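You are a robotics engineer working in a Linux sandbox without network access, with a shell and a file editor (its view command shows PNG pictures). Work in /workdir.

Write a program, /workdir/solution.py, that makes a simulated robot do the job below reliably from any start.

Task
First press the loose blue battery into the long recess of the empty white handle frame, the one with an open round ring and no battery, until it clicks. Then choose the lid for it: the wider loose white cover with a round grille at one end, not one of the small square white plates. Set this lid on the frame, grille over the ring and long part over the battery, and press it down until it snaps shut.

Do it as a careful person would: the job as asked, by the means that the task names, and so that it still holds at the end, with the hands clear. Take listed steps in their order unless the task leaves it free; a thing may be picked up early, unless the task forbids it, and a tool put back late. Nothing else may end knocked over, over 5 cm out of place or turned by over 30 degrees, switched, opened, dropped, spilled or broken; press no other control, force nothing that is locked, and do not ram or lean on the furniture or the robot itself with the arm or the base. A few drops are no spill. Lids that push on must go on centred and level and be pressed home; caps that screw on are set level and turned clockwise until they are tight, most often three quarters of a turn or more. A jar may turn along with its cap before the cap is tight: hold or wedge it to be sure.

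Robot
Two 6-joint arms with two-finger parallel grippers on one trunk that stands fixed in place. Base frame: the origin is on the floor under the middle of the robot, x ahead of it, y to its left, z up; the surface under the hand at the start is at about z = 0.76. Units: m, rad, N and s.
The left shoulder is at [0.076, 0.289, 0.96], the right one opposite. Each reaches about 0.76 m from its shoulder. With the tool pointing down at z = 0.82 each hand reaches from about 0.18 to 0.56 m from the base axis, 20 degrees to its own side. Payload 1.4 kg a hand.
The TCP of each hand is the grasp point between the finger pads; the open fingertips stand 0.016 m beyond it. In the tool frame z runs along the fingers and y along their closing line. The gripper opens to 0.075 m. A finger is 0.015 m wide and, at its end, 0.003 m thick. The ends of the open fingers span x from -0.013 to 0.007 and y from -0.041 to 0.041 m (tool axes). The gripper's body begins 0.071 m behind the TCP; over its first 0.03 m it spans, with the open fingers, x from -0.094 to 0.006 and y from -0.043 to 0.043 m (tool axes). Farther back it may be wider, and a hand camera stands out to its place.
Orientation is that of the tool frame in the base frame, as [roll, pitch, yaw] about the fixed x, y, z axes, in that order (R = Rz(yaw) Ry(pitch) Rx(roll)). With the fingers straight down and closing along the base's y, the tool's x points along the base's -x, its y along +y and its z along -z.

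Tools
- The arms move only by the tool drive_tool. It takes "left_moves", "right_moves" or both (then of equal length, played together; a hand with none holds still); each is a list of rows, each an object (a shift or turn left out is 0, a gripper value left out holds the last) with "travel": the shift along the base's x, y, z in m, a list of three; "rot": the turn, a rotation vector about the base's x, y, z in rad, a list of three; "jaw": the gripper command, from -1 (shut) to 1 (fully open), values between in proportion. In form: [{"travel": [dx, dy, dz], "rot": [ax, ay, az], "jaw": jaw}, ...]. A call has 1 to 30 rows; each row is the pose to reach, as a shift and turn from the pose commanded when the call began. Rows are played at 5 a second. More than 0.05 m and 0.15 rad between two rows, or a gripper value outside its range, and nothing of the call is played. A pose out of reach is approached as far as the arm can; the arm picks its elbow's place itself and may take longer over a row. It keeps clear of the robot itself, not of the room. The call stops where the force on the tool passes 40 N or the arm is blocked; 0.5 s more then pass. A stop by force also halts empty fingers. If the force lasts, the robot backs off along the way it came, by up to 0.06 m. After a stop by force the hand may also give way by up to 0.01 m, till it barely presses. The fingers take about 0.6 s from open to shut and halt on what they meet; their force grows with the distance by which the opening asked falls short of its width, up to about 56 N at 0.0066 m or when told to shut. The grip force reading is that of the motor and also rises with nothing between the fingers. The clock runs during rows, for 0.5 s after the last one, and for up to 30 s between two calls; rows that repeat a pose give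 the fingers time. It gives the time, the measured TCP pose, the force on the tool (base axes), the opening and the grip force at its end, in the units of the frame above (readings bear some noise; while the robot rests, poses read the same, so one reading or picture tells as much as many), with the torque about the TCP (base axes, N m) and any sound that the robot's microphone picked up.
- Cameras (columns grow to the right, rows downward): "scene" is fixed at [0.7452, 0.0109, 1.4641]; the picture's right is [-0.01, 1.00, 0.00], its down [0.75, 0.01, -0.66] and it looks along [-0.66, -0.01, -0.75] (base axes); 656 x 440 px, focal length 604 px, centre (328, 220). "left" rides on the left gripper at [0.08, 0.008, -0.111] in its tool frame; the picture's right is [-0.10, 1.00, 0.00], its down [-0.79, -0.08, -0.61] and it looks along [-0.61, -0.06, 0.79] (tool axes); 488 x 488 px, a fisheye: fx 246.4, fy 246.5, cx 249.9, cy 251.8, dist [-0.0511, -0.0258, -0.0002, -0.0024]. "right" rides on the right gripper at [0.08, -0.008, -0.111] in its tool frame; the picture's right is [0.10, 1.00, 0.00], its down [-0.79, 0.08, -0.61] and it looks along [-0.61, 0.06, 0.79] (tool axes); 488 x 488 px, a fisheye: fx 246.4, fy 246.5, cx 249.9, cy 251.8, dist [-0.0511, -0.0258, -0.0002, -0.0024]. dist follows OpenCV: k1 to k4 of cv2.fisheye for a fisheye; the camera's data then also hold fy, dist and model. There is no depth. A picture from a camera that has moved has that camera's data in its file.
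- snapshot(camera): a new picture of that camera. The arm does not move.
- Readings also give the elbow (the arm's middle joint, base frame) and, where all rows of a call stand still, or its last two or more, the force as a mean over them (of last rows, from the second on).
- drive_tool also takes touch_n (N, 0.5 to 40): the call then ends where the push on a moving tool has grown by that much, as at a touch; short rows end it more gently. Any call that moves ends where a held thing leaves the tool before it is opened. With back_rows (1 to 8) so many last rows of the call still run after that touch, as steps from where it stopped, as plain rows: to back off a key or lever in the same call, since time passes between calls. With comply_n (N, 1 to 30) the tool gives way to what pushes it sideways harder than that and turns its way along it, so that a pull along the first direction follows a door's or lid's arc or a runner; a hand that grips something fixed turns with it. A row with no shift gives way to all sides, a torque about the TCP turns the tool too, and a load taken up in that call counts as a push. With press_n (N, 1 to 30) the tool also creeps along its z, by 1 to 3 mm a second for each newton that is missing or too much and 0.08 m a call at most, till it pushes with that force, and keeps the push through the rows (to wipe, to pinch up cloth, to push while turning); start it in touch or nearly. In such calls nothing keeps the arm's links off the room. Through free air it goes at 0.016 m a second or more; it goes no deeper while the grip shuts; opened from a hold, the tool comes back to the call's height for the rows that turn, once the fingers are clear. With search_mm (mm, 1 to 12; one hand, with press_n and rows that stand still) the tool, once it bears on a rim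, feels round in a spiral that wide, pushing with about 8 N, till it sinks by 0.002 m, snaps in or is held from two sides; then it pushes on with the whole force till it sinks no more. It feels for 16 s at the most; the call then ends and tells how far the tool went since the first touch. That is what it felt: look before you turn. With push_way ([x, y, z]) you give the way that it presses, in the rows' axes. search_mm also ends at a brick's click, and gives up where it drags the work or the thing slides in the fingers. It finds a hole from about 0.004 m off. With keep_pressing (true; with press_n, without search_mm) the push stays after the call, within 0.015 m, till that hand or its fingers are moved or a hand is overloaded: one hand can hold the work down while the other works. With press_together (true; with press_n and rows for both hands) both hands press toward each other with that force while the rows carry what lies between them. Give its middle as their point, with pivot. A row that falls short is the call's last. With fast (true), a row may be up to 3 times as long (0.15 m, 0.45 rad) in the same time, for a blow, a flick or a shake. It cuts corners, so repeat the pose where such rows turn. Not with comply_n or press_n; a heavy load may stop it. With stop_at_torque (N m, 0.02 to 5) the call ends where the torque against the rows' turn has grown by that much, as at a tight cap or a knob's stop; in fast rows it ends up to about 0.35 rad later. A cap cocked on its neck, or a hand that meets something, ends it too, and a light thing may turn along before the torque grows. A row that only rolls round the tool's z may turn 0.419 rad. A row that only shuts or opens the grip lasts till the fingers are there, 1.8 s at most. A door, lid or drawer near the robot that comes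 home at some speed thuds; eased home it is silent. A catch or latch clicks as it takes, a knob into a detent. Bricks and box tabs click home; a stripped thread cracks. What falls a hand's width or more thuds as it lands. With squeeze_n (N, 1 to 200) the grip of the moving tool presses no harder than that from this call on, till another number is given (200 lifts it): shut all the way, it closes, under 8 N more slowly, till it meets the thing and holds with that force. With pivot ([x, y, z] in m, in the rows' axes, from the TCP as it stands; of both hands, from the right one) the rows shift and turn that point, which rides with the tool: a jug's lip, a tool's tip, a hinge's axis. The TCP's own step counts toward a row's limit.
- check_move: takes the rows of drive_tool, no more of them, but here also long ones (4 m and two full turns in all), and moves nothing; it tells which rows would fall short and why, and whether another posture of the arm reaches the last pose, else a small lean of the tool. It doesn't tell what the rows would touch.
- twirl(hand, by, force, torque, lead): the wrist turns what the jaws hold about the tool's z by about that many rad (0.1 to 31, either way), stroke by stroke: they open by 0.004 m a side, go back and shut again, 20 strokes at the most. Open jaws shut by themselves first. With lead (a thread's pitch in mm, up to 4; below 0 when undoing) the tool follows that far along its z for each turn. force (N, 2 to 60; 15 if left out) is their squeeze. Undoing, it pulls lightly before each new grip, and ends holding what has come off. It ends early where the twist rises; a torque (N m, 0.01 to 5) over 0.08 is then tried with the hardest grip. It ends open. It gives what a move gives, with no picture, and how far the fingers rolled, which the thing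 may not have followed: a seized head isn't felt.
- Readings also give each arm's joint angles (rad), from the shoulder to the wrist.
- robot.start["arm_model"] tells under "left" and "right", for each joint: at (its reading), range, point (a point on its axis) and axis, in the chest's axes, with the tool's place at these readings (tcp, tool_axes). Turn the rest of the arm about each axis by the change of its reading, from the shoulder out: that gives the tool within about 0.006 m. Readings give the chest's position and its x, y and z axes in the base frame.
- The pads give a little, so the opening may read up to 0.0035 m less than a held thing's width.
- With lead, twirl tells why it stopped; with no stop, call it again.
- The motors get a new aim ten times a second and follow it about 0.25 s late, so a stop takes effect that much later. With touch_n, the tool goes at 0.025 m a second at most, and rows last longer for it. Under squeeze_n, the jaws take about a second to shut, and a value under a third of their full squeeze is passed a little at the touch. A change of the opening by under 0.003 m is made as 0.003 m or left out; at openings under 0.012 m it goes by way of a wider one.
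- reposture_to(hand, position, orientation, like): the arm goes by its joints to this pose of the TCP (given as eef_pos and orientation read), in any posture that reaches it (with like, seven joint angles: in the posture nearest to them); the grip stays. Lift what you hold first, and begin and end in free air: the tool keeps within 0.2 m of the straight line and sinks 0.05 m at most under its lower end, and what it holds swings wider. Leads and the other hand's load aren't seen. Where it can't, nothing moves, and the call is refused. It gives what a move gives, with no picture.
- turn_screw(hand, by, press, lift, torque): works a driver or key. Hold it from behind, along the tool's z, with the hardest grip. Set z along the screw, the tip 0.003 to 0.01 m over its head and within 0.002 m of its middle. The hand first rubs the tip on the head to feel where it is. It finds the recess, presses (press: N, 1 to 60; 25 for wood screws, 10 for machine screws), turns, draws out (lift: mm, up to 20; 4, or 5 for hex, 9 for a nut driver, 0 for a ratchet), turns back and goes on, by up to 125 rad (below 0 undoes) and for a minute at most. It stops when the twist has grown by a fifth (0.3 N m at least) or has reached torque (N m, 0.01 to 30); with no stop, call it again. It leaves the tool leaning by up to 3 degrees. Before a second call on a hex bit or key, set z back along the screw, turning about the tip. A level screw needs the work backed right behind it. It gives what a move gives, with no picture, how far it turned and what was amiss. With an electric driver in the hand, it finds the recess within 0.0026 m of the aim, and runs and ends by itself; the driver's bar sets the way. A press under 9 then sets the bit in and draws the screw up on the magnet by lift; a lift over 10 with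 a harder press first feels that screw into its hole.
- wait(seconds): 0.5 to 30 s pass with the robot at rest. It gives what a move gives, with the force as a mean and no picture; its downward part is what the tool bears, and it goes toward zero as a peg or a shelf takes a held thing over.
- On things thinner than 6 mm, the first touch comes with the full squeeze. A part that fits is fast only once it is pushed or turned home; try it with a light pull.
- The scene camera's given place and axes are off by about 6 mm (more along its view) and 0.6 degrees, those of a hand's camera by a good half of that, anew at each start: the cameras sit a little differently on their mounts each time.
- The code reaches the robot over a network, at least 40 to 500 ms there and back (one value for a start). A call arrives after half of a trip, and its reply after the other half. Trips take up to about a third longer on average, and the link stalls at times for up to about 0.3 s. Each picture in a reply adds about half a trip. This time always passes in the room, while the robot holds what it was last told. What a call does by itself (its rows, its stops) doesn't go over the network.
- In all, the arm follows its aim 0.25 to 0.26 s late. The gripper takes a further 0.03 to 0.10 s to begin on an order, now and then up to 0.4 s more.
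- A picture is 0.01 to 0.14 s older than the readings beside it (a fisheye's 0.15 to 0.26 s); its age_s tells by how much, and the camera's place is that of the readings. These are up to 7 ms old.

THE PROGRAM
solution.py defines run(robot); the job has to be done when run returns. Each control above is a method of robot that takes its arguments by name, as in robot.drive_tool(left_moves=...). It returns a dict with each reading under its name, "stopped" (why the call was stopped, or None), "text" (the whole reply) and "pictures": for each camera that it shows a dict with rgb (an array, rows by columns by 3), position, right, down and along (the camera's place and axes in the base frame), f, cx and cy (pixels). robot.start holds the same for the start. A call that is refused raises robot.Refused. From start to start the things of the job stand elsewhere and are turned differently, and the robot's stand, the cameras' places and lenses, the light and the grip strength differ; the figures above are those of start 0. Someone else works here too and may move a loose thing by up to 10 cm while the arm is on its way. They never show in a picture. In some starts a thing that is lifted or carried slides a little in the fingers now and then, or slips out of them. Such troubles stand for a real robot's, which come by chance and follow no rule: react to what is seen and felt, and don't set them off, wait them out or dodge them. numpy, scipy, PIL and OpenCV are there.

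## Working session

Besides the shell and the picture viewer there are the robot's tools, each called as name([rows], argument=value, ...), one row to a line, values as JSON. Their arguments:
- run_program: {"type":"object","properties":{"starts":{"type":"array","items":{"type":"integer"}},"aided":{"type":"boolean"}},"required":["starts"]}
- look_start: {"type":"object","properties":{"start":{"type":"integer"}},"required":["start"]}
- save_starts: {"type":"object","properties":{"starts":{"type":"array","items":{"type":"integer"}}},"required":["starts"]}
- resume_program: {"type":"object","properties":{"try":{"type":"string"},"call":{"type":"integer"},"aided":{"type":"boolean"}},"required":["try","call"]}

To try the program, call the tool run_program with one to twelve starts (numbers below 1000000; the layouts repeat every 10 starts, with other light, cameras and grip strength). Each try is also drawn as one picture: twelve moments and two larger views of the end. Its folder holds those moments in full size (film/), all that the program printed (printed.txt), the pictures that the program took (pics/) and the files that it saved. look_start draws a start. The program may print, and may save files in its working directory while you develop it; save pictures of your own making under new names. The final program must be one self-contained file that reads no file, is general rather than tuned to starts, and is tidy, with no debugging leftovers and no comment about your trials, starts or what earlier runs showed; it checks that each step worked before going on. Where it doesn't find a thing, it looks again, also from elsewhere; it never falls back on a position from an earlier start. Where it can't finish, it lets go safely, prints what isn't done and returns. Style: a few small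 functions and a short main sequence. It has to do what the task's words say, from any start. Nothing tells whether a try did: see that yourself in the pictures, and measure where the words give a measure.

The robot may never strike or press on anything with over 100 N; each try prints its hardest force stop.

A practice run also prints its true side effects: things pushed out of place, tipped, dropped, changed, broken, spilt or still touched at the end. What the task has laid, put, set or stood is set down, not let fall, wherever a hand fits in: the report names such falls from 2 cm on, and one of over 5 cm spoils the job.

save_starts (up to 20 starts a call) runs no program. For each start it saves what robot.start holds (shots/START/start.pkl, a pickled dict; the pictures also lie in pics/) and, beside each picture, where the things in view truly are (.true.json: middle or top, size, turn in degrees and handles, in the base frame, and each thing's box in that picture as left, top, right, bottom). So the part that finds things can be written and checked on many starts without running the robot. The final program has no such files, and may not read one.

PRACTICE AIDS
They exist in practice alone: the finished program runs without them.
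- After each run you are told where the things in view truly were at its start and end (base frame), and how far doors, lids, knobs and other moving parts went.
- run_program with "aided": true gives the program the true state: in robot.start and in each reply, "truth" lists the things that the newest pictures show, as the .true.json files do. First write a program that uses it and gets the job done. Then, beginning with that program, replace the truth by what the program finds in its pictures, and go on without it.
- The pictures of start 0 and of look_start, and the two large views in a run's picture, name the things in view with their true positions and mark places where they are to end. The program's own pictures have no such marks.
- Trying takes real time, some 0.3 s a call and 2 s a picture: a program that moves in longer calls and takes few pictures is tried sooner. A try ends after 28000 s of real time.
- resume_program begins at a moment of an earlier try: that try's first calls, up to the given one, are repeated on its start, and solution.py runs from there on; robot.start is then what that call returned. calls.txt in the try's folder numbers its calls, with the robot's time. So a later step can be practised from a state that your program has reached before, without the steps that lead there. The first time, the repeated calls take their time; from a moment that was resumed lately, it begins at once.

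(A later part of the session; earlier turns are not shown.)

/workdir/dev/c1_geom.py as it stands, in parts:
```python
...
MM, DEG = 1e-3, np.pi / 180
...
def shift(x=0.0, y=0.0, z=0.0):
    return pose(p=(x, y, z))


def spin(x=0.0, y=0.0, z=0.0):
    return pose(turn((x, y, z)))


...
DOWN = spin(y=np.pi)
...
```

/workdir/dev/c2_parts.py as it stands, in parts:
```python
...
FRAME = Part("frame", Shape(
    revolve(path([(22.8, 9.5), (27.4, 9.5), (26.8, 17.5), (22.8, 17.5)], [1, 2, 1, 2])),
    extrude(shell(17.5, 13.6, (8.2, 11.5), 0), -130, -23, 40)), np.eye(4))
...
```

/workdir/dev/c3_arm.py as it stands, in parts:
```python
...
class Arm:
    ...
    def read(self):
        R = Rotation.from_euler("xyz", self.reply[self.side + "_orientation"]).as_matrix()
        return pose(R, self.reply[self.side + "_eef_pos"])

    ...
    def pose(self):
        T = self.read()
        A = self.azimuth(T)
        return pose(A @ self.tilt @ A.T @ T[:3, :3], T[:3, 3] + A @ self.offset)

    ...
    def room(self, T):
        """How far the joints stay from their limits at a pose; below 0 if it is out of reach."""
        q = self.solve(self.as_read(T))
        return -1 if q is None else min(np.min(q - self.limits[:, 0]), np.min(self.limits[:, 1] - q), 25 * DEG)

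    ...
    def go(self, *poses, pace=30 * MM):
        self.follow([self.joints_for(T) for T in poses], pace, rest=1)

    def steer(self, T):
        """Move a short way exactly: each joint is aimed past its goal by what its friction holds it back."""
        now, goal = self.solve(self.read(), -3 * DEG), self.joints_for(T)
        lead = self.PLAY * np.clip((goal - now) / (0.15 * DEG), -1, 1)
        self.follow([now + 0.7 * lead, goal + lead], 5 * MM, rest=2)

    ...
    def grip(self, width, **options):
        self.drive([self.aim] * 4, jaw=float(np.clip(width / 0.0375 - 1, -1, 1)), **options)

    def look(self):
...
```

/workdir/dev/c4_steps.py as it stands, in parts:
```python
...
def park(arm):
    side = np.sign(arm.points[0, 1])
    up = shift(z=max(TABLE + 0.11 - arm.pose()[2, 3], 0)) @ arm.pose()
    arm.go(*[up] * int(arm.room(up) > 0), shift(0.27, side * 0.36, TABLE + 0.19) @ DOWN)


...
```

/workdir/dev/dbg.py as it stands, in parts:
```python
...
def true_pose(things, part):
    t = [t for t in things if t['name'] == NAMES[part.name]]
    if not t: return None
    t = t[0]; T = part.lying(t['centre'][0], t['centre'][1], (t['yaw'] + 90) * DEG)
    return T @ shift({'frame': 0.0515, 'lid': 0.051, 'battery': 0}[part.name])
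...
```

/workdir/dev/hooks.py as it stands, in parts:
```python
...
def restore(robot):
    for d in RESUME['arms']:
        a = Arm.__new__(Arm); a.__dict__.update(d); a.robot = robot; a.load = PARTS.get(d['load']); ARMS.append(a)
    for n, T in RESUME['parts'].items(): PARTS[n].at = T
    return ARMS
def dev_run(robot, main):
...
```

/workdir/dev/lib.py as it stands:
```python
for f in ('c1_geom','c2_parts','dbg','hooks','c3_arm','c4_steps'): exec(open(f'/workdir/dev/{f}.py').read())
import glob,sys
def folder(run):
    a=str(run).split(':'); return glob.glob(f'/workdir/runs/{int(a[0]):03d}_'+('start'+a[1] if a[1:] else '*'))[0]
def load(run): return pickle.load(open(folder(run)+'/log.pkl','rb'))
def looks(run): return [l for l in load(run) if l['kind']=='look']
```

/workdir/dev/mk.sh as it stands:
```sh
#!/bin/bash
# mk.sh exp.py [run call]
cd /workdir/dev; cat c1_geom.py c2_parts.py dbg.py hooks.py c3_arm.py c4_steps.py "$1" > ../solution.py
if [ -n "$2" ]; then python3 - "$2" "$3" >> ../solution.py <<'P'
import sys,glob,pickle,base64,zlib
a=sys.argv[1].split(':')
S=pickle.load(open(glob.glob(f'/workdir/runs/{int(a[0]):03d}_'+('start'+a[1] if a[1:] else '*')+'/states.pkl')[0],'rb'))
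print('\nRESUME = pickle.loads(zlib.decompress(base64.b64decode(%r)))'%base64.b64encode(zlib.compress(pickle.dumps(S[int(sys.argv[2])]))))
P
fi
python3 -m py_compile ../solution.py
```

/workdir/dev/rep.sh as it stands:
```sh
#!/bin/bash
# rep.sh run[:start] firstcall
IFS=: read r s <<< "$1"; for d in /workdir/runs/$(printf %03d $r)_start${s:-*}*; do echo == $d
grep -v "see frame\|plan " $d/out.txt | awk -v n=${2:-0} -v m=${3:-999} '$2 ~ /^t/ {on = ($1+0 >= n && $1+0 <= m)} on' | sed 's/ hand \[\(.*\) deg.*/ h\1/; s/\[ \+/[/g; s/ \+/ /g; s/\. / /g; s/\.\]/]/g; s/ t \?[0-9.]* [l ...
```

View /workdir/start0/pics/000_scene.png

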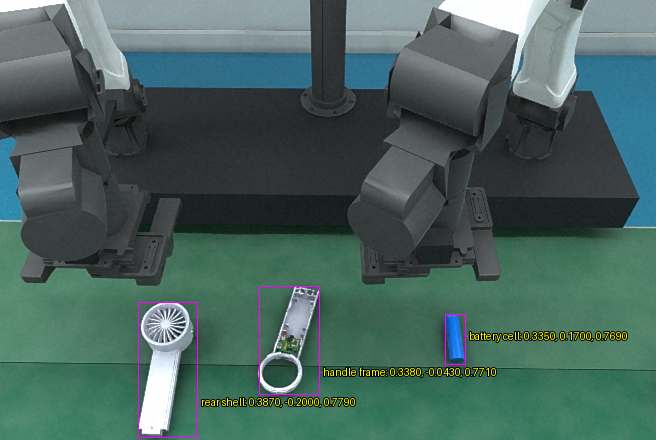

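```bash
cd /workdir; ls runs/021_start13 runs/021_start13/film | head -40; python3 - <<'P'
exec(open('/workdir/dev/lib.py').read())
L=[l for l in load('21:13') if l['kind']=='drive']
for i in (0,-1):
    print(i, L[i]['reply']['text'][:1500])
    for t in L[i]['reply'].get('truth',[]): print(t)
P
```

```text
runs/021_start13:
calls.txt
film
film.png
log.pkl
out.txt
pics
printed.txt
solution.py
states.pkl

runs/021_start13/film:
00_0s.png
01_12s.png
02_27s.png
03_38s.png
04_48s.png
05_60s.png
06_71s.png
07_83s.png
08_96s.png
09_107s.png
10_120s.png
11_122s.png
0 clock: 6.6
left_eef_pos: [0.3116, 0.1151, 0.996]
left_orientation: [-3.131, -0.002, 3.136]
left_contact_force: [0.3, -0.4, 0.1]
left_wrist_torque: [0.01, 0.02, -0.02]
left_grip_width: 0.0749
left_finger_force: 0.1
left_joint angles: [0.555, 0.295, 0.0, 1.421, 1.421, 1.56, 0.55]
left_elbow: [0.142, 0.2491, 1.213]
right_eef_pos: [0.2715, -0.3613, 0.949]
right_orientation: [-3.138, -0.003, 3.138]
right_contact_force: [2.0, 0.2, 1.4]
right_wrist_torque: [-0.02, 0.02, -0.02]
right_grip_width: 0.0749
right_finger_force: 0.1
right_joint angles: [-0.234, -0.024, 0.0, 1.974, 1.196, 1.574, -0.23]
right_elbow: [0.0729, -0.303, 1.224]
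right joints allow a turn about the tool's z of: [2.443, -1.92]
chest position: [-0.0, -0.0, 0.9599]
chest axes: [[1.0, 0.0, 0.0], [0.0, 1.0, 0.0], [0.0, 0.0, 1.0]]
{'name': 'handle frame', 'centre': [0.369, 0.003, 0.771], 'size': [0.054, 0.157, 0.021], 'yaw': 90.0, 'tilt': 0, 'foot_top_z': [0.76, 0.781]}
{'name': 'battery cell', 'centre': [0.335, 0.17, 0.769], 'size': [0.018, 0.065, 0.018], 'yaw': 90.0, 'tilt': 0, 'foot_top_z': [0.76, 0.778]}
{'name': 'rear shell', 'centre': [0.387, -0.2, 0.779], 'size': [0.062, 0.16, 0.048], 'yaw': 90.0, 'tilt': 6, 'foot_top_z': [0.746, 0.811]}
{'name': 'fan rotor', 'centre': [0.588, -0.422, 0.793], 'moves': 'turns', 'axis': [0.0, 0.0, 1.0], 'pivot': [0.588, -0.422, 0.79], 'now': 0.0, 'shut_open': [0.0, 360.0]}
{'name': 'motor housing', 'centre': [0.588, -0.422, 0.773], 'size': [0.059, 0.059, 0.026], 'yaw': -135.0, 'tilt': 0, 'foot_top_z': [0.76, 0.786]}
{'name': 'screw tray', 'centre': [0.619, 0.028, 0.773], 'size': [0.082, 0.114, 0.027], 'yaw': 94.0, 'tilt': 0, 'foot_top_z': [0.76, 0.787]}
{'name': 'screw tray', 'centre': [0.638, 0.115, 0.773], 'size': [0.082, 0.114, 0.027], 'yaw': 96.0, 'tilt': 0, 'foot_top_z': [0.76, 0.787]}
{'name': 'driver bit', 'centre': [0.623, 0.315, 0.778], 'moves': 'turns', 'axis': [0.95, 0.32, 0.0], 'pivot': [0.617, 0.312, 0.778], 'now': 0.0, 'shut_open': [0.0, 360.0]}
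{'name': 'vane wheel', 'centre': [0.438, 0.47, 0.783], 'moves': 'turns', 'axis': [0.0, 0.0, 1.0], 'pivot': [0.438, 0.47, 0.782], 'now': 0.0, 'shut_open': [0.0, 360.0]}
{'name': 'cooling plate', 'centre': [0.669, -0.451, 0.762], 'size': [0.02, 0.02, 0.004], 'yaw': 82.0, 'tilt': 0, 'foot_top_z': [0.76, 0.764]}
-1 clock: 121.6
left_eef_pos: [0.2693, 0.3594, 0.9474]
left_orientation: [-3.103, 0.019, 3.141]
left_contact_force: [2.4, 0.7, -0.4]
left_wrist_torque: [0.06, 0.0, 0.0]
left_grip_width: 0.0101
left_finger_force: 0.1
left_joint angles: [-0.257, -0.044, 0.0, 1.997, 1.182, 1.529, -0.258]
left_elbow: [0.0681, 0.3021, 1.224]
right_eef_pos: [0.3129, 0.0074, 0.8539]
right_orientation: [-3.138, 0.021, -1.594]
right_contact_force: [-0.2, -0.5, -2.2]
right_wrist_torque: [0.02, -0.04, 0.08]
right_grip_width: 0.0745
right_finger_force: 0.0
right_joint angles: [0.941, 0.682, 0.0, 1.41, 1.03, 1.562, -0.606]
right_elbow: [0.1699, -0.149, 1.165]
right joints allow a turn about the tool's z of: [2.793, -1.396]
chest position: [-0.0, -0.0, 0.9599]
chest axes: [[1.0, 0.0, 0.0], [0.0, 1.0, 0.0], [0.0, 0.0, 1.0]]
{'name': 'handle frame', 'centre': [0.374, 0.004, 0.771], 'size': [0.054, 0.157, 0.021], 'yaw': 89.0, 'tilt': 0, 'foot_top_z': [0.76, 0.781]}
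{'name': 'rear shell', 'centre': [0.373, 0.004, 0.784], 'size': [0.062, 0.16, 0.048], 'yaw': 89.0, 'tilt': 0, 'foot_top_z': [0.759, 0.808]}
{'name': 'battery cell', 'centre': [0.409, 0.003, 0.771], 'size': [0.018, 0.065, 0.018], 'yaw': 88.0, 'tilt': 13, 'foot_top_z': [0.76, 0.782]}
{'name': 'screw tray', 'centre': [0.619, 0.028, 0.773], 'size': [0.082, 0.114, 0.027], 'yaw': 94.0, 'tilt': 0, 'foot_top_z': [0.76, 0.787]}
{'name': 'air speed tester', 'centre': [0.497, 0.508, 0.778], 'size': [0.166, 0.207, 0.036], 'yaw': 90.0, 'tilt': 0, 'foot_top_z': [0.76, 0.796]}
{'name': 'screw tray', 'centre': [0.638, 0.115, 0.773], 'size': [0.082, 0.114, 0.027], 'yaw': 96.0, 'tilt': 0, 'foot_top_z': [0.76, 0.787]}
{'name': 'driver bit', 'centre': [0.623, 0.315, 0.778], 'moves': 'turns', 'axis': [0.95, 0.32, 0.0], 'pivot': [0.617, 0.312, 0.778], 'now': 0.0, 'shut_open': [0.0, 360.0]}
```

```bash
cd /workdir; cat shots/0/pics/*scene*.true.json; ls shots/0/pics; cat dev/e22b.py | tail -32
```

```text
{"time_s": 0.0, "things": [{"name": "handle frame", "centre": [0.338, -0.043, 0.771], "size": [0.054, 0.157, 0.021], "yaw": -103.0, "tilt": 0, "foot_top_z": [0.76, 0.781], "box": [259, 286, 319, 394]}, {"name": "rear shell", "centre": [0.387, -0.2, 0.779], "size": [0.062, 0.16, 0.048], "yaw": 90.0, "tilt": 6, "foot_top_z": [0.746, 0.811], "box": [138, 302, 197, 437]}, {"name": "battery cell", "centre": [0.335, 0.17, 0.769], "size": [0.018, 0.065, 0.018], "yaw": 90.0, "tilt": 0, "foot_top_z": [0.76, 0.778], "box": [445, 314, 465, 364]}, {"name": "screw tray", "centre": [0.619, 0.028, 0.773], "size": [0.082, 0.114, 0.027], "yaw": 94.0, "tilt": 0, "foot_top_z": [0.76, 0.787]}, {"name": "screw tray", "centre": [0.638, 0.115, 0.773], "size": [0.082, 0.114, 0.027], "yaw": 96.0, "tilt": 0, "foot_top_z":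 [0.76, 0.787]}, {"name": "fan rotor", "centre": [0.588, -0.422, 0.793], "moves": "turns", "axis": [0.0, 0.0, 1.0], "pivot": [0.588, -0.422, 0.79], "now": 0.0, "shut_open": [0.0, 360.0]}, {"name": "motor housing", "centre": [0.588, -0.422, 0.773], "size": [0.059, 0.059, 0.026], "yaw": -135.0, "tilt": 0, "foot_top_z": [0.76, 0.786]}, {"name": "driver bit", "centre": [0.623, 0.315, 0.778], "moves": "turns", "axis": [0.95, 0.32, 0.0], "pivot": [0.617, 0.312, 0.778], "now": 0.0, "shut_open": [0.0, 360.0]}, {"name": "vane wheel", "centre": [0.438, 0.47, 0.783], "moves": "turns", "axis": [0.0, 0.0, 1.0], "pivot": [0.438, 0.47, 0.782], "now": 0.0, "shut_open": [0.0, 360.0]}]}000_left.json
000_left.png
000_left.true.json
000_right.json
000_right.png
000_right.true.json
000_scene.json
000_scene.png
000_scene.true.json
    sv = View(robot.start['pictures']['scene'])
    for p in FRAME, BATTERY, LID: p.at = level(p, detect(sv, p))
    if BAT:
        sight(arms[0], FRAME)
        arm = lay_battery(arms)
        print('SNAP', press_battery(arm))
    park(arms[0])
    arm = arms[1]; arm.snapped = False
    arm.go(shift(z=0.06) @ FRAME.at @ over(0) @ plan(arms, LID, LID.at, FRAME.at @ over(0))[2]); sight(arm, FRAME)
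    arm = pick(arms, LID, FRAME.at @ over(0), 0.075, 0.059); arm.look()
    arm.steer(shift(z=0.036) @ arm.pose()); arm.look()
    bring(arm, over(30), True)
    for z in 28, 22, 20:
        try: bring(arm, over(z))
        except Trouble as e: print('TROUBLE', e)
    for z in 42, 39, 36, 34, 32, 30, 28, 26, 24:
        for k in range(3):
            F, c, yaw = rel(arm)
            d = np.array([-49.5, 0, z]) - c
            if k and abs(d[:2]).max() < 1.1: break
            arm.steer(shift(*(F[:3, :3] @ d * MM)) @ arm.pose())
    print('SNAP', push(arm, 8)); arm.look()
    arm.steer(arm.pose()); arm.grip(0.075); arm.go(shift(z=0.04) @ arm.pose()); arm.look()
    F = FRAME.at
    hand = pose((inv(F) @ arm.pose())[:3, :3])
    arm.grip(0.0)
    top = lambda x, h: F @ shift(x * MM, 0, h * MM) @ hand @ shift(0.002, 0, -0.016)
    x = -55
    arm.go(top(x, 70)); arm.go(top(x, 46)); arm.look(); arm.steer(top(x, 30))
    print('SNAP', push(arm, 26)); arm.look()
    arm.go(top(x, 70))
BAT = False
```

```bash
cd /workdir; cat dev/e21.py; for d in runs/02[2-9]* runs/03*; do echo $d $(ls $d/pics | wc -l) $(grep -c . $d/calls.txt) $(tail -n 12 $d/solution.py | grep -v RESUME | md5sum | cut -c1-6); done; grep -l "$(sed -n 10p dev/e21.py | sed 's/[][\.*^$]/\\&/g')" runs/*/solution.py
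```

```text
def run(robot):
    dev_run(robot, main)

def main(robot):
    arms = restore(robot); L, R = arms
    F = FRAME.at
    park(R); L.grip(0.075)
    for k, (x, y) in enumerate(((0.345, -0.065), (0.42, -0.065))):
        T = shift(x, y, TABLE + 0.05) @ spin(x=-48 * DEG) @ spin(z=-90 * DEG) @ DOWN
        print('Cam', (T @ L.mount)[:3, 3], L.room(T))
        L.go(shift(z=0.07) @ T, T)
        cv2.imwrite(f'side{k}.png', L.look().rgb[..., ::-1])
        L.go(shift(z=0.07) @ T)
runs/022_start13 18 123 206e2f
runs/023_start13 10 134 7e913d
runs/024_start13 14 137 e9dfab
runs/025_start13 8 112 b2d384
runs/026_start13 6 98 b9386c
runs/027_start13 8 75 131a86
runs/028_start13 8 108 bf4224
runs/029_start13 8 104 29c4a8
runs/030_start13 8 108 29c4a8
runs/031_start13 8 120 ce53f6
runs/032_start13 8 101 14354f
runs/033_start10 64 99 3ce820
runs/034_start10 40 62 5a9a6b
runs/035_start13 8 111 0c2b6e
runs/036_start13 14 72 c7e2f5
runs/032_start13/solution.py
```

```bash
cd /workdir; python3 - <<'P'
import cv2,numpy as np
ims=[cv2.imread(f'runs/032_start13/side{k}.png') for k in (0,1)]
ims=[cv2.resize(i[90:330,60:440],None,fx=4,fy=4,interpolation=cv2.INTER_CUBIC) for i in ims]
cv2.imwrite('pics/m1.png',np.vstack(ims))
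P
```

```text
(no output)
```

View /workdir/pics/m1.png

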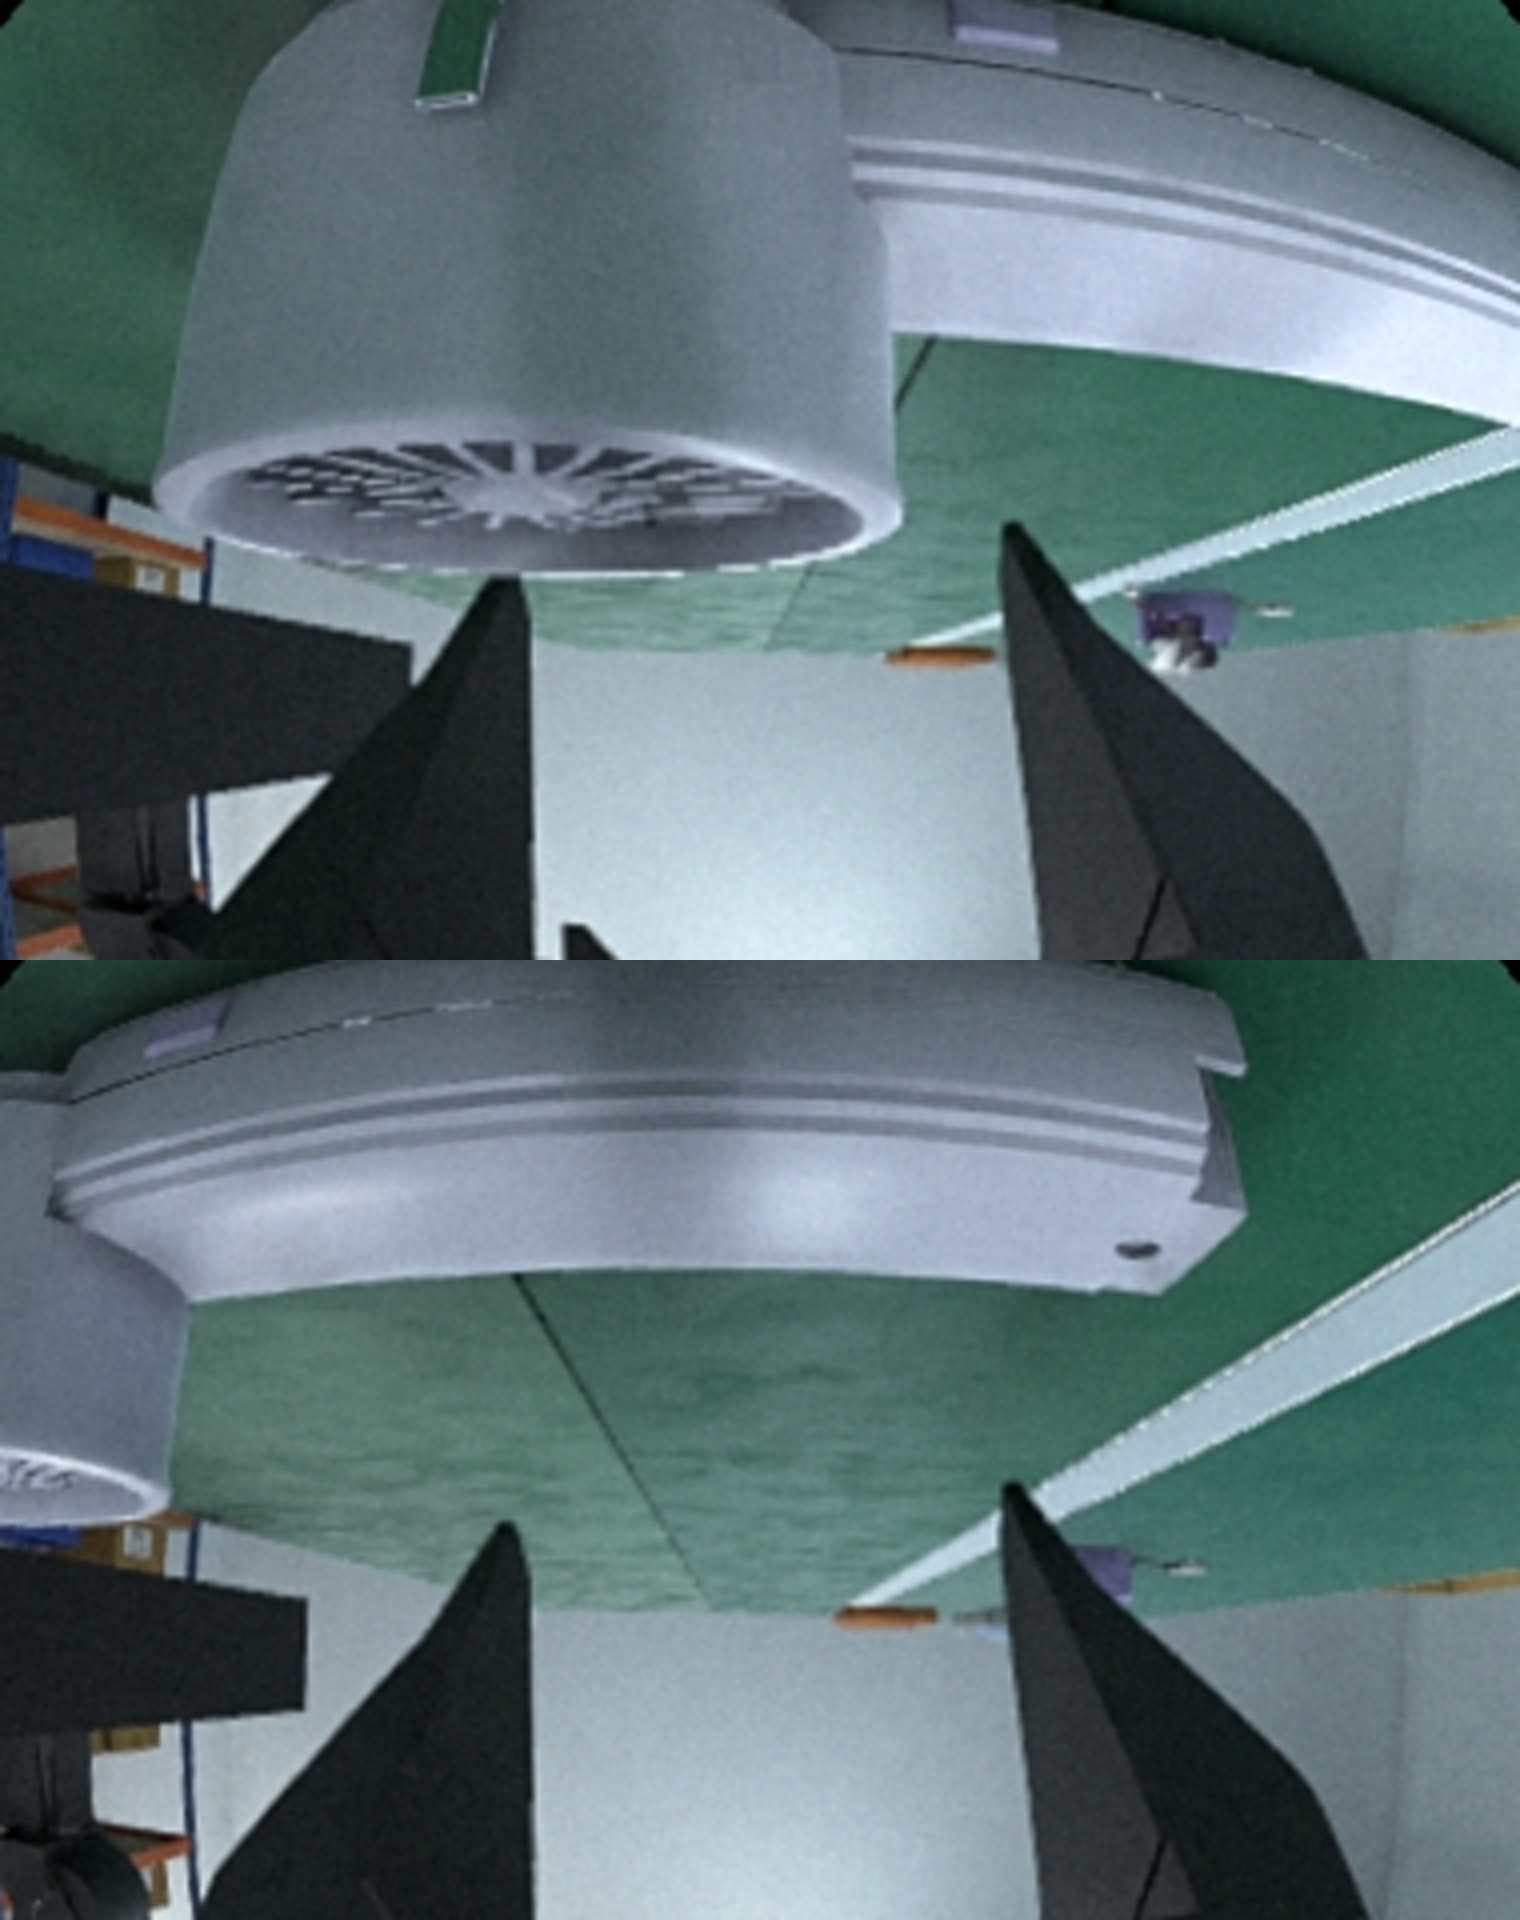

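```bash
cd /workdir; python3 - <<'P'
import json,glob,pickle,collections
S=collections.defaultdict(set)
for f in glob.glob('shots/*/pics/*.true.json'):
    for t in json.load(open(f))['things']: S[t['name']].add((tuple(round(c,2) for c in t['centre']),tuple(t.get('size',()))))
for f in glob.glob('runs/*/log.pkl'):
    try: L=pickle.load(open(f,'rb'))
    except Exception as e: continue
    for l in L:
        if isinstance(l,dict) and 'reply' in l:
            for t in l['reply'].get('truth',[]) or []:
                if t['name'] not in S or len(S[t['name']])<4: S[t['name']].add((tuple(round(c,2) for c in t['centre']),tuple(t.get('size',()))))
                if t['name']=='fan button': fb=t
for k,v in S.items(): print(k,len(v),list(v)[:3])
print(fb)
P
cat runs/036_start13/printed.txt; tail -5 runs/036_start13/calls.txt | cut -c1-300
```

```text
handle frame 10 [((0.33, 0.04, 0.77), (0.054, 0.157, 0.021)), ((0.34, -0.04, 0.77), (0.054, 0.157, 0.021)), ((0.22, -0.07, 0.77), (0.054, 0.157, 0.021))]
battery cell 6 [((0.34, 0.22, 0.77), (0.018, 0.065, 0.018)), ((0.39, 0.12, 0.77), (0.018, 0.065, 0.018)), ((0.34, 0.17, 0.77), (0.018, 0.065, 0.018))]
rear shell 6 [((0.39, -0.25, 0.78), (0.062, 0.16, 0.048)), ((0.44, -0.25, 0.78), (0.062, 0.16, 0.048)), ((0.39, -0.15, 0.78), (0.062, 0.16, 0.048))]
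screw tray 11 [((0.64, 0.07, 0.77), (0.082, 0.114, 0.027)), ((0.64, 0.17, 0.77), (0.082, 0.114, 0.027)), ((0.62, 0.08, 0.77), (0.082, 0.114, 0.027))]
vane wheel 5 [((0.44, 0.47, 0.78), ()), ((0.49, 0.47, 0.78), ()), ((0.44, 0.42, 0.78), ())]
fan rotor 7 [((0.59, -0.37, 0.79), ()), ((0.74, -0.12, 0.79), ()), ((0.64, -0.47, 0.79), ())]
motor lead 4 [((0.56, -0.44, 0.78), ()), ((0.56, -0.39, 0.78), ()), ((0.56, -0.34, 0.78), ())]
driver bit 4 [((0.62, 0.32, 0.78), ()), ((0.62, 0.27, 0.78), ()), ((0.67, 0.32, 0.78), ())]
motor housing 7 [((0.74, -0.17, 0.77), (0.059, 0.059, 0.026)), ((0.59, -0.42, 0.77), (0.059, 0.059, 0.026)), ((0.74, -0.12, 0.77), (0.059, 0.059, 0.026))]
air speed tester 3 [((0.5, 0.46, 0.78), (0.166, 0.207, 0.036)), ((0.5, 0.56, 0.78), (0.166, 0.207, 0.036)), ((0.5, 0.51, 0.78), (0.166, 0.207, 0.036))]
cell charger plug 1 [((0.44, 0.66, 0.83), (0.036, 0.04, 0.043))]
motor plug 3 [((0.54, -0.38, 0.76), (0.006, 0.008, 0.006)), ((0.76, -0.06, 0.76), (0.006, 0.008, 0.006)), ((0.54, -0.43, 0.76), (0.006, 0.008, 0.006))]
cell charger cord 1 [((0.48, 0.7, 0.77), ())]
fan button 4 [((0.25, 0.06, 0.77), ()), ((0.24, 0.07, 0.77), ()), ((0.36, 0.03, 0.77), ())]
driver lever 2 [((0.72, 0.35, 0.8), ()), ((0.72, 0.3, 0.8), ())]
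electric screwdriver 2 [((0.73, 0.35, 0.78), (0.036, 0.036, 0.203)), ((0.73, 0.3, 0.78), (0.036, 0.036, 0.203))]
cooling plate 1 [((0.67, -0.45, 0.76), (0.02, 0.02, 0.004))]
small screw 4 [((0.63, -0.0, 0.78), (0.003, 0.003, 0.009)), ((0.65, -0.0, 0.78), (0.003, 0.003, 0.009)), ((0.61, -0.0, 0.78), (0.003, 0.003, 0.009))]
square hanging loop 1 [((0.8, 0.02, 0.76), (0.031, 0.028, 0.004))]
{'name': 'fan button', 'centre': [0.243, 0.068, 0.768], 'handles': [[0.243, 0.069, 0.768]], 'moves': 'slides', 'axis': [-0.12, -0.99, 0.0], 'now': -0.0, 'shut_open': [0.0, 0.001]}

68 82.7 s drive_tool
69 83.7 s drive_tool
70 84.7 s drive_tool
71 85.6 s drive_tool
72 85.7 s snapshot
```

View /workdir/runs/021_start13/film.png

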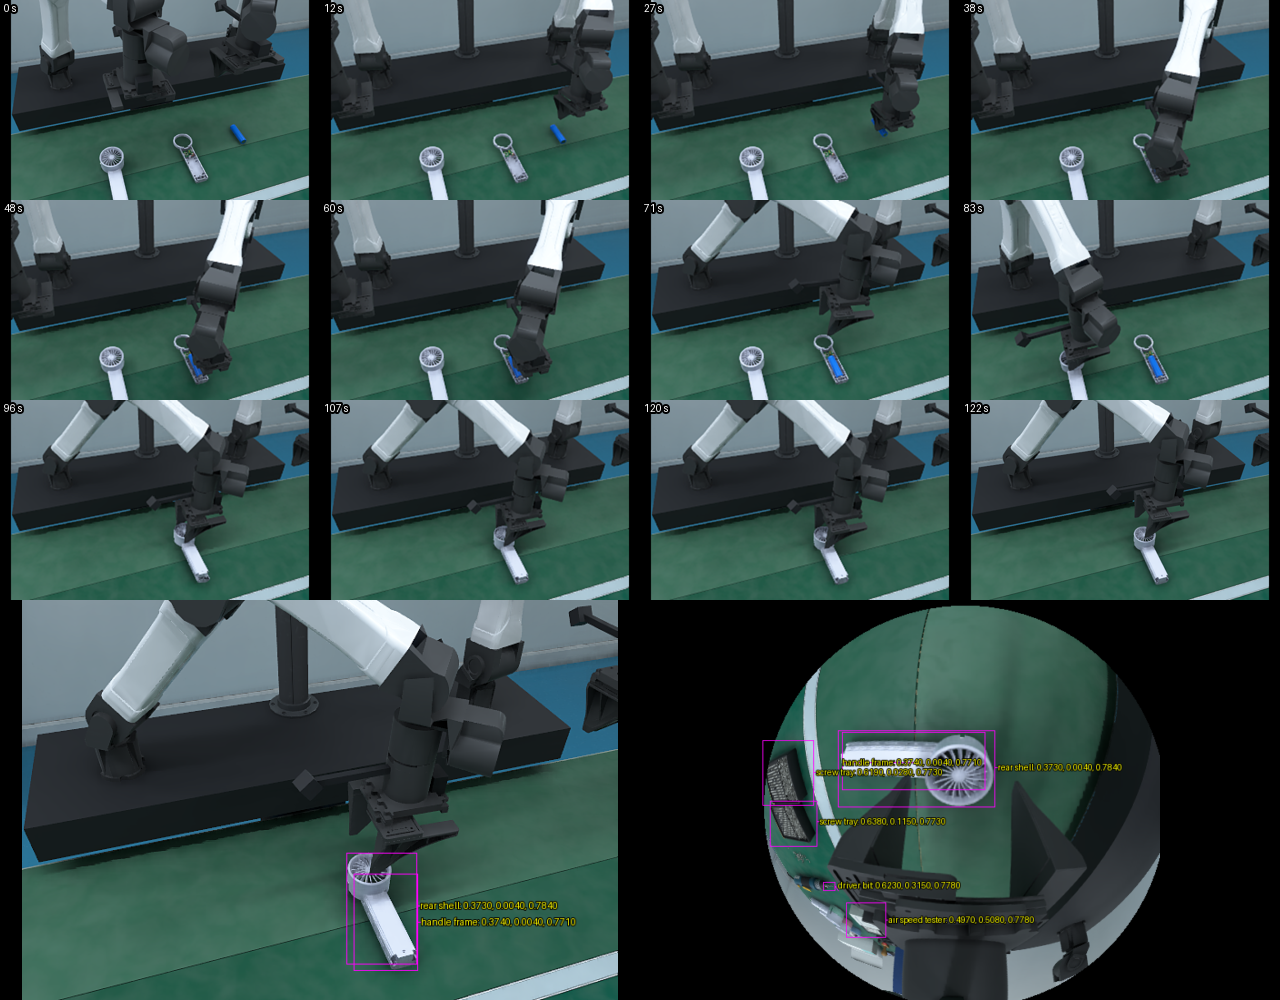

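```bash
cd /workdir; NOB=1 dev/rep.sh 34 20 62 | cut -c1-130; NOB=1 dev/rep.sh 33 62 99 | cut -c1-130
```

```text
== /workdir/runs/034_start10

 20 off[1 -1 2] F[0 1 -0] w53.5 F[388 -55] -13 r[-46.2 -0.8 58 ] y-20 t2 z31
 21 off[0 -1 3] F[-5 -3 1] w58.4 F[388 -55] -13 r[-47.2 -1 56 ] y0 t2 z29 rel [2.2 -2.0 49.0 | -0.0 -0.6 -0.8] h 0.5 0.8 33.8 | 0.
 23 off[3 -1 6] F[-1 -2 0] w58.4 F[388 -55] -13 r[-49.3 -0.5 49 ] y1 t2 z21 rel [-0.3 -0.4 41.1 | 0.1 0.3 0.6] h 0.3 -0.9 35.1 | 0
 25 off[0 -0 3] F[-2 -2 1] w58.4 F[388 -55] -13 r[-50.1 -1.7 41 ] y0 t2 z13 rel [-1.4 -3.7 36.9 | 1.1 -0.1 -0.2] h 0.3 0.1 34.6 | 
 27 off[1 -1 2] F[-4 -4 0] w58.4 F[388 -55] -13 r[-48.8 1.6 36 ] y1 t3 z9 rel [0.6 -0.3 32.3 | 0.0 0.1 -0.1] h 0.3 -0.2 34.8 | -0.
 29 off[-0 -0 -7] F[4 4 -1] w58.4 F[388 -55] -13 r[-50.3 -0.7 40 ] y1 t3 z11
 30 off[-1 -1 4] F[-4 -4 1] w58.4 F[388 -55] -13 r[-50.3 -0.7 39 ] y1 t3 z11
 31 off[-1 -0 4] F[-3 -2 1] w58.4 F[388 -55] -13 r[-50.3 -0.7 36 ] y1 t3 z7
 32 off[-1 -1 3] F[-4 -2 0] w58.4 F[388 -55] -13 r[-50.3 -0.7 33 ] y1 t3 z5
 33 off[-1 0 3] F[-4 -2 -0] w58.4 F[388 -55] -13 r[-50.3 -0.7 31 ] y1 t3 z2
 34 off[-0 -0 3] F[-4 -4 0] w58.4 F[388 -55] -13 r[-50.3 -0.7 30 ] y1 t3 z1
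 35 off[-1 -0 6] F[-4 -3 2] w58.4 F[388 -55] -13 r[-50.5 0.2 30 ] y1 t3 z1
 36 off[1 3 10] F[1 1 4] w58.4 F[388 -55] -13 r[-50.5 0.2 30 ] y1 t3 z1
 37 off[0 3 12] F[0 1 5] w58.4 F[388 -55] -13 r[-50.5 0.2 30 ] y1 t3 z1
 38 off[0 3 18] F[0 2 7] w58.4 F[388 -55] -13 r[-50.5 0.2 30 ] y1 t3 z1
 39 off[1 3 20] F[0 1 8] w58.4 F[388 -54] -12 r[-48.6 0.6 26 ] y0 t3 z-1
 40 off[1 3 26] F[1 1 10] w58.4 F[388 -54] -12 r[-48.6 0.6 26 ] y0 t3 z-1
SNAP False
 42 off[-0 0 1] F[0 1 0] w58.4 F[389 -54] -12 r[-49.5 0.4 26 ] y0 t3 z-1
 43 off[-0 0 1] F[3 2 1] w74.6 F[388 -54] -12 r[-50.5 0.2 24 ] y0 t0 z-1
 44 off[-2 -1 -7] F[-0 0 -2] w74.6 F[388 -54] -12 r[-50.5 0.2 24 ] y0 t0 z-1
 46 off[-2 -1 -5] F[1 1 -0] w0.0 F[388 -54] -12 r[-50.5 0.2 24 ] y0 t0 z-1
 47 off[0 -2 -5] F[4 4 -1] w0.0 F[388 -54] -12 r[-50.5 0.2 24 ] y0 t0 z-1
 48 off[3 2 7] F[0 0 3] w0.0 F[388 -54] -12 r[-50.5 0.2 24 ] y0 t0 z-1
 50 off[4 2 12] F[1 0 5] w0.0 F[388 -54] -12 r[-50.5 0.2 24 ] y0 t1 z-1
 51 off[4 2 18] F[2 1 7] w0.0 F[388 -54] -12 r[-50.5 0.2 24 ] y0 t1 z-1
 52 off[4 2 24] F[1 1 10] w0.0 F[388 -54] -12 r[-50.5 0.2 24 ] y0 t1 z-1
 53 off[4 2 29] F[1 0 13] w0.0 F[388 -54] -12 r[-49.5 0.4 24 ] y0 t1 z-1
 54 off[4 2 35] F[-1 0 14] w0.0 F[388 -54] -12 r[-49.5 0.4 23 ] y0 t1 z-1
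 55 off[4 2 41] F[-3 -2 18] w0.0 F[388 -54] -12 r[-49.5 0.4 23 ] y0 t1 z-1
 56 off[4 2 46] F[-3 -1 20] w0.0 F[389 -54] -12 r[-50.5 0.2 23 ] y0 t1 z-1
 57 off[5 1 52] F[-2 -1 22] w0.0 F[389 -54] -12 r[-50.5 0.2 23 ] y0 t1 z-1
 58 off[5 1 58] F[-3 -3 24] w0.0 F[389 -54] -12 r[-50.5 0.2 23 ] y0 t1 z-2
 59 off[5 1 63] F[-2 -2 27] w0.0 F[389 -54] -12 r[-50.5 0.2 23 ] y0 t1 z-2
SNAP False
 61 off[-2 -2 -7] F[1 1 -1] w0.0 F[389 -54] -12 r[-50.3 -0.8 24 ] y0 t0 z-1

== /workdir/runs/033_start10

 62 off[1 0 2] F[0 -1 0] w58.7 F[387 -54] -13 r[-48.6 0.7 39 ] y1 t3 z11 rel [0.3 0.1 33.7 | -0.1 0.1 0.1] h 0.4 -0.8 34.1 | 0.2 -
 64 off[0 -1 -6] F[4 4 -0] w58.7 F[387 -54] -13 r[-50.1 -1.7 40 ] y1 t3 z11
 65 off[1 -1 2] F[-5 -4 0] w58.7 F[387 -54] -13 r[-50.3 -0.7 41 ] y1 t3 z13
 66 off[0 -0 4] F[-3 -2 0] w58.7 F[387 -54] -13 r[-48.6 0.7 40 ] y1 t3 z12
 67 off[2 1 4] F[0 1 1] w58.7 F[387 -54] -13 r[-49.6 0.4 37 ] y1 t3 z9
 68 off[2 2 6] F[-0 -0 1] w58.7 F[387 -54] -13 r[-49.6 0.4 34 ] y1 t3 z6
 69 off[1 1 5] F[-2 -1 2] w58.7 F[387 -54] -13 r[-49.6 0.4 33 ] y1 t3 z5
 70 off[2 3 6] F[-0 0 2] w58.7 F[387 -54] -13 r[-49.6 0.4 30 ] y1 t3 z2
 71 off[1 2 6] F[-0 -1 2] w58.7 F[387 -54] -13 r[-49.3 -0.5 30 ] y1 t3 z2
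 72 off[3 2 8] F[-1 -1 2] w58.7 F[387 -55] -13 r[-48.8 1.6 28 ] y1 t3 z0
 73 off[-0 0 -2] F[4 4 0] w58.7 F[387 -54] -12 r[-49.5 0.4 27 ] y0 t3 z-1
 74 off[2 2 8] F[1 2 3] w58.7 F[387 -54] -12 r[-49.5 0.4 26 ] y0 t3 z-1
 75 off[2 2 14] F[-2 1 5] w58.7 F[387 -54] -12 r[-49.5 0.4 26 ] y0 t2 z-1
 76 off[2 2 20] F[1 2 7] w58.7 F[388 -54] -12 r[-50.5 0.2 26 ] y0 t2 z-1
 77 off[2 2 25] F[1 1 10] w58.7 F[388 -54] -12 r[-49.5 0.4 26 ] y0 t2 z-1
SNAP False
 79 off[-1 0 1] F[0 0 -0] w58.7 F[388 -54] -12 r[-49.5 0.4 26 ] y0 t2 z-1
 80 off[-1 0 1] F[-0 0 0] w74.6 F[387 -54] -12 r[-50.5 0.2 24 ] y0 t0 z-1
 81 off[-1 -1 -7] F[0 1 -1] w74.6 F[387 -54] -12 r[-50.5 0.2 24 ] y0 t0 z-1
 83 off[-1 -1 -7] F[2 1 -2] w0.0 F[387 -54] -12 r[-50.5 0.2 24 ] y0 t0 z-1
 84 off[1 -1 -6] F[5 4 -0] w0.0 F[387 -54] -12 r[-50.5 0.2 24 ] y0 t0 z-1
 85 off[4 3 6] F[-0 0 2] w0.0 F[387 -54] -12 r[-50.5 0.2 24 ] y0 t0 z-1
 87 off[4 2 11] F[2 0 5] w0.0 F[387 -54] -12 r[-49.5 0.4 24 ] y0 t1 z-1
 88 off[4 2 16] F[3 2 7] w0.0 F[387 -54] -12 r[-49.5 0.4 24 ] y0 t1 z-1
 89 off[4 2 22] F[0 -0 9] w0.0 F[387 -54] -12 r[-49.5 0.4 24 ] y0 t1 z-1
 90 off[4 2 28] F[-1 -1 11] w0.0 F[388 -54] -12 r[-50.5 0.2 24 ] y0 t1 z-1
 91 off[4 2 33] F[-1 -2 15] w0.0 F[388 -54] -12 r[-50.5 0.2 23 ] y0 t1 z-1
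 92 off[4 2 39] F[-2 -3 17] w0.0 F[388 -54] -12 r[-50.5 0.2 23 ] y0 t1 z-1
 93 off[4 2 45] F[-1 -2 19] w0.0 F[388 -54] -12 r[-50.5 0.2 23 ] y0 t1 z-1
 94 off[4 2 51] F[-3 -3 23] w0.0 F[388 -54] -12 r[-50.5 0.2 23 ] y0 t1 z-1
 95 off[5 1 56] F[-4 -3 24] w0.0 F[388 -54] -12 r[-50.5 0.2 23 ] y0 t1 z-2
 96 off[5 1 62] F[-5 -2 27] w0.0 F[388 -54] -12 r[-49.5 0.4 23 ] y0 t1 z-2
SNAP False
 98 off[-1 -3 -4] F[-1 -1 -1] w0.0 F[388 -54] -12 r[-50.3 -0.8 24 ] y1 t0 z-1
```

```bash
cd /workdir; for d in runs/0{18,19,2,3}*; do echo $d $(grep -o 'r\[[^]]*\] y[-0-9]* t[0-9]*' $d/out.txt | python3 -c "
import sys,re
o=[]
for l in sys.stdin:
    v=[float(a) for a in re.findall(r'-?[\d.]+',l)]
    if 25<=v[2]<=36 and abs(v[0]+50)<6: o.append('%.0f/%.0f/%.0f:t%d'%(v[0],v[1],v[2],v[4]))
print(' '.join(dict.fromkeys(o)))"); done
```

```text
runs/018_start13
runs/019_start10
runs/019_start13
runs/019_start14
runs/020_start10
runs/020_start13
runs/020_start14
runs/020_start17
runs/021_start13 -50/3/36:t2 -46/-1/30:t2 -50/0/29:t2 -50/0/25:t2 -50/1/25:t1
runs/022_start13
runs/023_start13 -50/-1/30:t0 -48/1/34:t0
runs/024_start13
runs/025_start13
runs/026_start13 -48/1/36:t1 -48/2/36:t1 -50/1/36:t1 -48/2/33:t1 -50/1/34:t1 -50/1/32:t2 -50/0/32:t1 -50/0/30:t1 -50/0/30:t2 -52/0/30:t2 -52/0/29:t2 -52/0/29:t3 -52/-0/27:t3 -52/-1/27:t3 -52/-1/27:t4
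runs/027_start13
runs/028_start13 -52/0/30:t2 -52/-1/25:t2 -52/0/25:t2 -54/0/25:t2 -54/-1/25:t2 -56/-1/25:t2
runs/029_start13
runs/030_start13
runs/031_start13 -50/0/26:t0 -48/0/29:t0 -50/1/31:t0 -48/2/34:t0 -50/1/35:t0 -50/0/35:t0 -50/0/33:t0 -50/0/32:t0 -50/1/28:t0 -50/-1/27:t0
runs/032_start13
runs/033_start10 -50/0/34:t3 -50/0/33:t3 -50/0/30:t3 -49/-0/30:t3 -49/2/28:t3 -50/0/27:t3 -50/0/26:t3 -50/0/26:t2
runs/034_start10 -49/2/36:t3 -50/-1/36:t3 -50/-1/33:t3 -50/-1/31:t3 -50/-1/30:t3 -50/0/30:t3 -49/1/26:t3 -50/0/26:t3
runs/035_start13
runs/036_start13grep: runs/018_start13/out.txt: No such file or directory
grep: runs/019_start10/out.txt: No such file or directory
grep: runs/019_start13/out.txt: No such file or directory
grep: runs/019_start14/out.txt: No such file or directory
```

```bash
cd /workdir; cat > dev/e25.py <<'P'

def run(robot):
    dev_run(robot, main)

def tr(arm):
    for t in arm.reply.get('truth', []):
        if t['name'] in ('handle frame', 'rear shell', 'battery cell'): print('   ', t['name'], t['centre'], t['yaw'], t['tilt'])

def main(robot):
    arms = restore(robot); L, R = arms
    park(R); R.grip(0.075); L.grip(0.06)
    F = true_pose(L.reply['truth'], FRAME)
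    hold = shift(-0.115, 0, 0.019) @ spin(z=np.pi) @ DOWN
    L.go(shift(z=0.07) @ F @ hold); L.look(); L.go(shift(z=0.02) @ F @ hold); L.steer(F @ hold); L.look()
    L.grip(0.037); L.grip(0.0); tr(L)
    L.go(shift(z=0.05) @ F @ hold); tr(L)
    G = shift(z=0.11) @ F @ spin(x=45 * DEG)
    print('Room', L.room(G @ hold))
    L.go(G @ hold); L.look(); tr(L)
    G = L.pose() @ inv(hold)
    pinch = shift(-0.055, 0, 0.014) @ spin(x=-90 * DEG) @ spin(z=np.pi) @ DOWN
    print('Room', R.room(G @ pinch), (G @ pinch).round(2))
    R.go(G @ pinch @ shift(z=-0.07)); R.look()
    R.go(G @ pinch @ shift(z=-0.03)); R.look()
    R.go(G @ pinch); R.look()
    R.snapped = False
    R.grip(0.034); R.grip(0.026); tr(R); R.grip(0.0); R.grip(0.0); tr(R)
    print('SNAP', R.snapped, R.reply['text'])
    robot.snapshot(camera='scene')
P
bash dev/mk.sh e25.py 21:13 92
```

```text
(no output)
```

resume_program(try="021_start13", call=92, aided=true)

```text
start 13: the program ran to its end; ended at 160 s after 25 calls; force stops 0; side effects: frame tipped; frame was pushed out of place; frame is still touched; shell is still touched; picture: runs/037_start13/film.png
truly, at the start (base frame, m): handle frame middle [0.369, 0.003, 0.771], turned 90.0 degrees; rear shell middle [0.387, -0.2, 0.779], turned 90.0 degrees; battery cell middle [0.335, 0.17, 0.769], turned 90.0 degrees; screw tray middle [0.619, 0.028, 0.773], turned 94.0 degrees; screw tray middle [0.638, 0.115, 0.773], turned 96.0 degrees; driver bit middle [0.623, 0.315, 0.778], turned to 0.0 degrees (shut 0.0, open 360.0); vane wheel middle [0.438, 0.47, 0.783], turned to 0.0 degrees (shut 0.0, open 360.0); fan rotor middle [0.588, -0.422, 0.793], turned to 0.0 degrees (shut 0.0, open 360.0); motor housing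 middle [0.588, -0.422, 0.773], turned -135.0 degrees
truly, at the end (base frame, m): handle frame middle [0.375, 0.01, 0.872], turned 97.0 degrees; rear shell middle [0.373, 0.018, 0.881], turned 97.0 degrees; screw tray middle [0.619, 0.028, 0.773], turned 94.0 degrees; screw tray middle [0.638, 0.115, 0.773], turned 96.0 degrees; fan rotor middle [0.745, -0.123, 0.793], turned to 0.0 degrees (shut 0.0, open 360.0); motor housing middle [0.745, -0.123, 0.773], turned 142.0 degrees; driver bit middle [0.623, 0.315, 0.778], turned to 0.0 degrees (shut 0.0, open 360.0); driver lever middle [0.719, 0.347, 0.802], turned to -0.0 degrees (shut 0.0, open 7.0)
truly, parts that move: driver bit turns from 0 (shut) to 360 (open) degrees: 0 at the start, 0 to 0 on the way, 0 at the end; vane wheel turns from 0 (shut) to 360 (open) degrees: 0 at the start, 0 to 0 on the way, 0 at the end; fan rotor turns from 0 (shut) to 360 (open) degrees: 0 at the start, 0 to 0 on the way, 0 at the end; driver lever turns from 0 (shut) to 7 (open) degrees: -0 at the start, -0 to -0 on the way, -0 at the end; fan rotor turns from 0 (shut) to 360 (open) degrees: 0 at the start, 0 to 0 on the way, 0 at the end; fan rotor turns from 0 (shut) to 360 (open) degrees: 0 at the start, 0 to 0 on the way, 0 at the end
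Room 0.4363323129985824
Room 0.4363323129985824 [[-1.    0.01  0.    0.38]
SNAP True clock: 159.7
```

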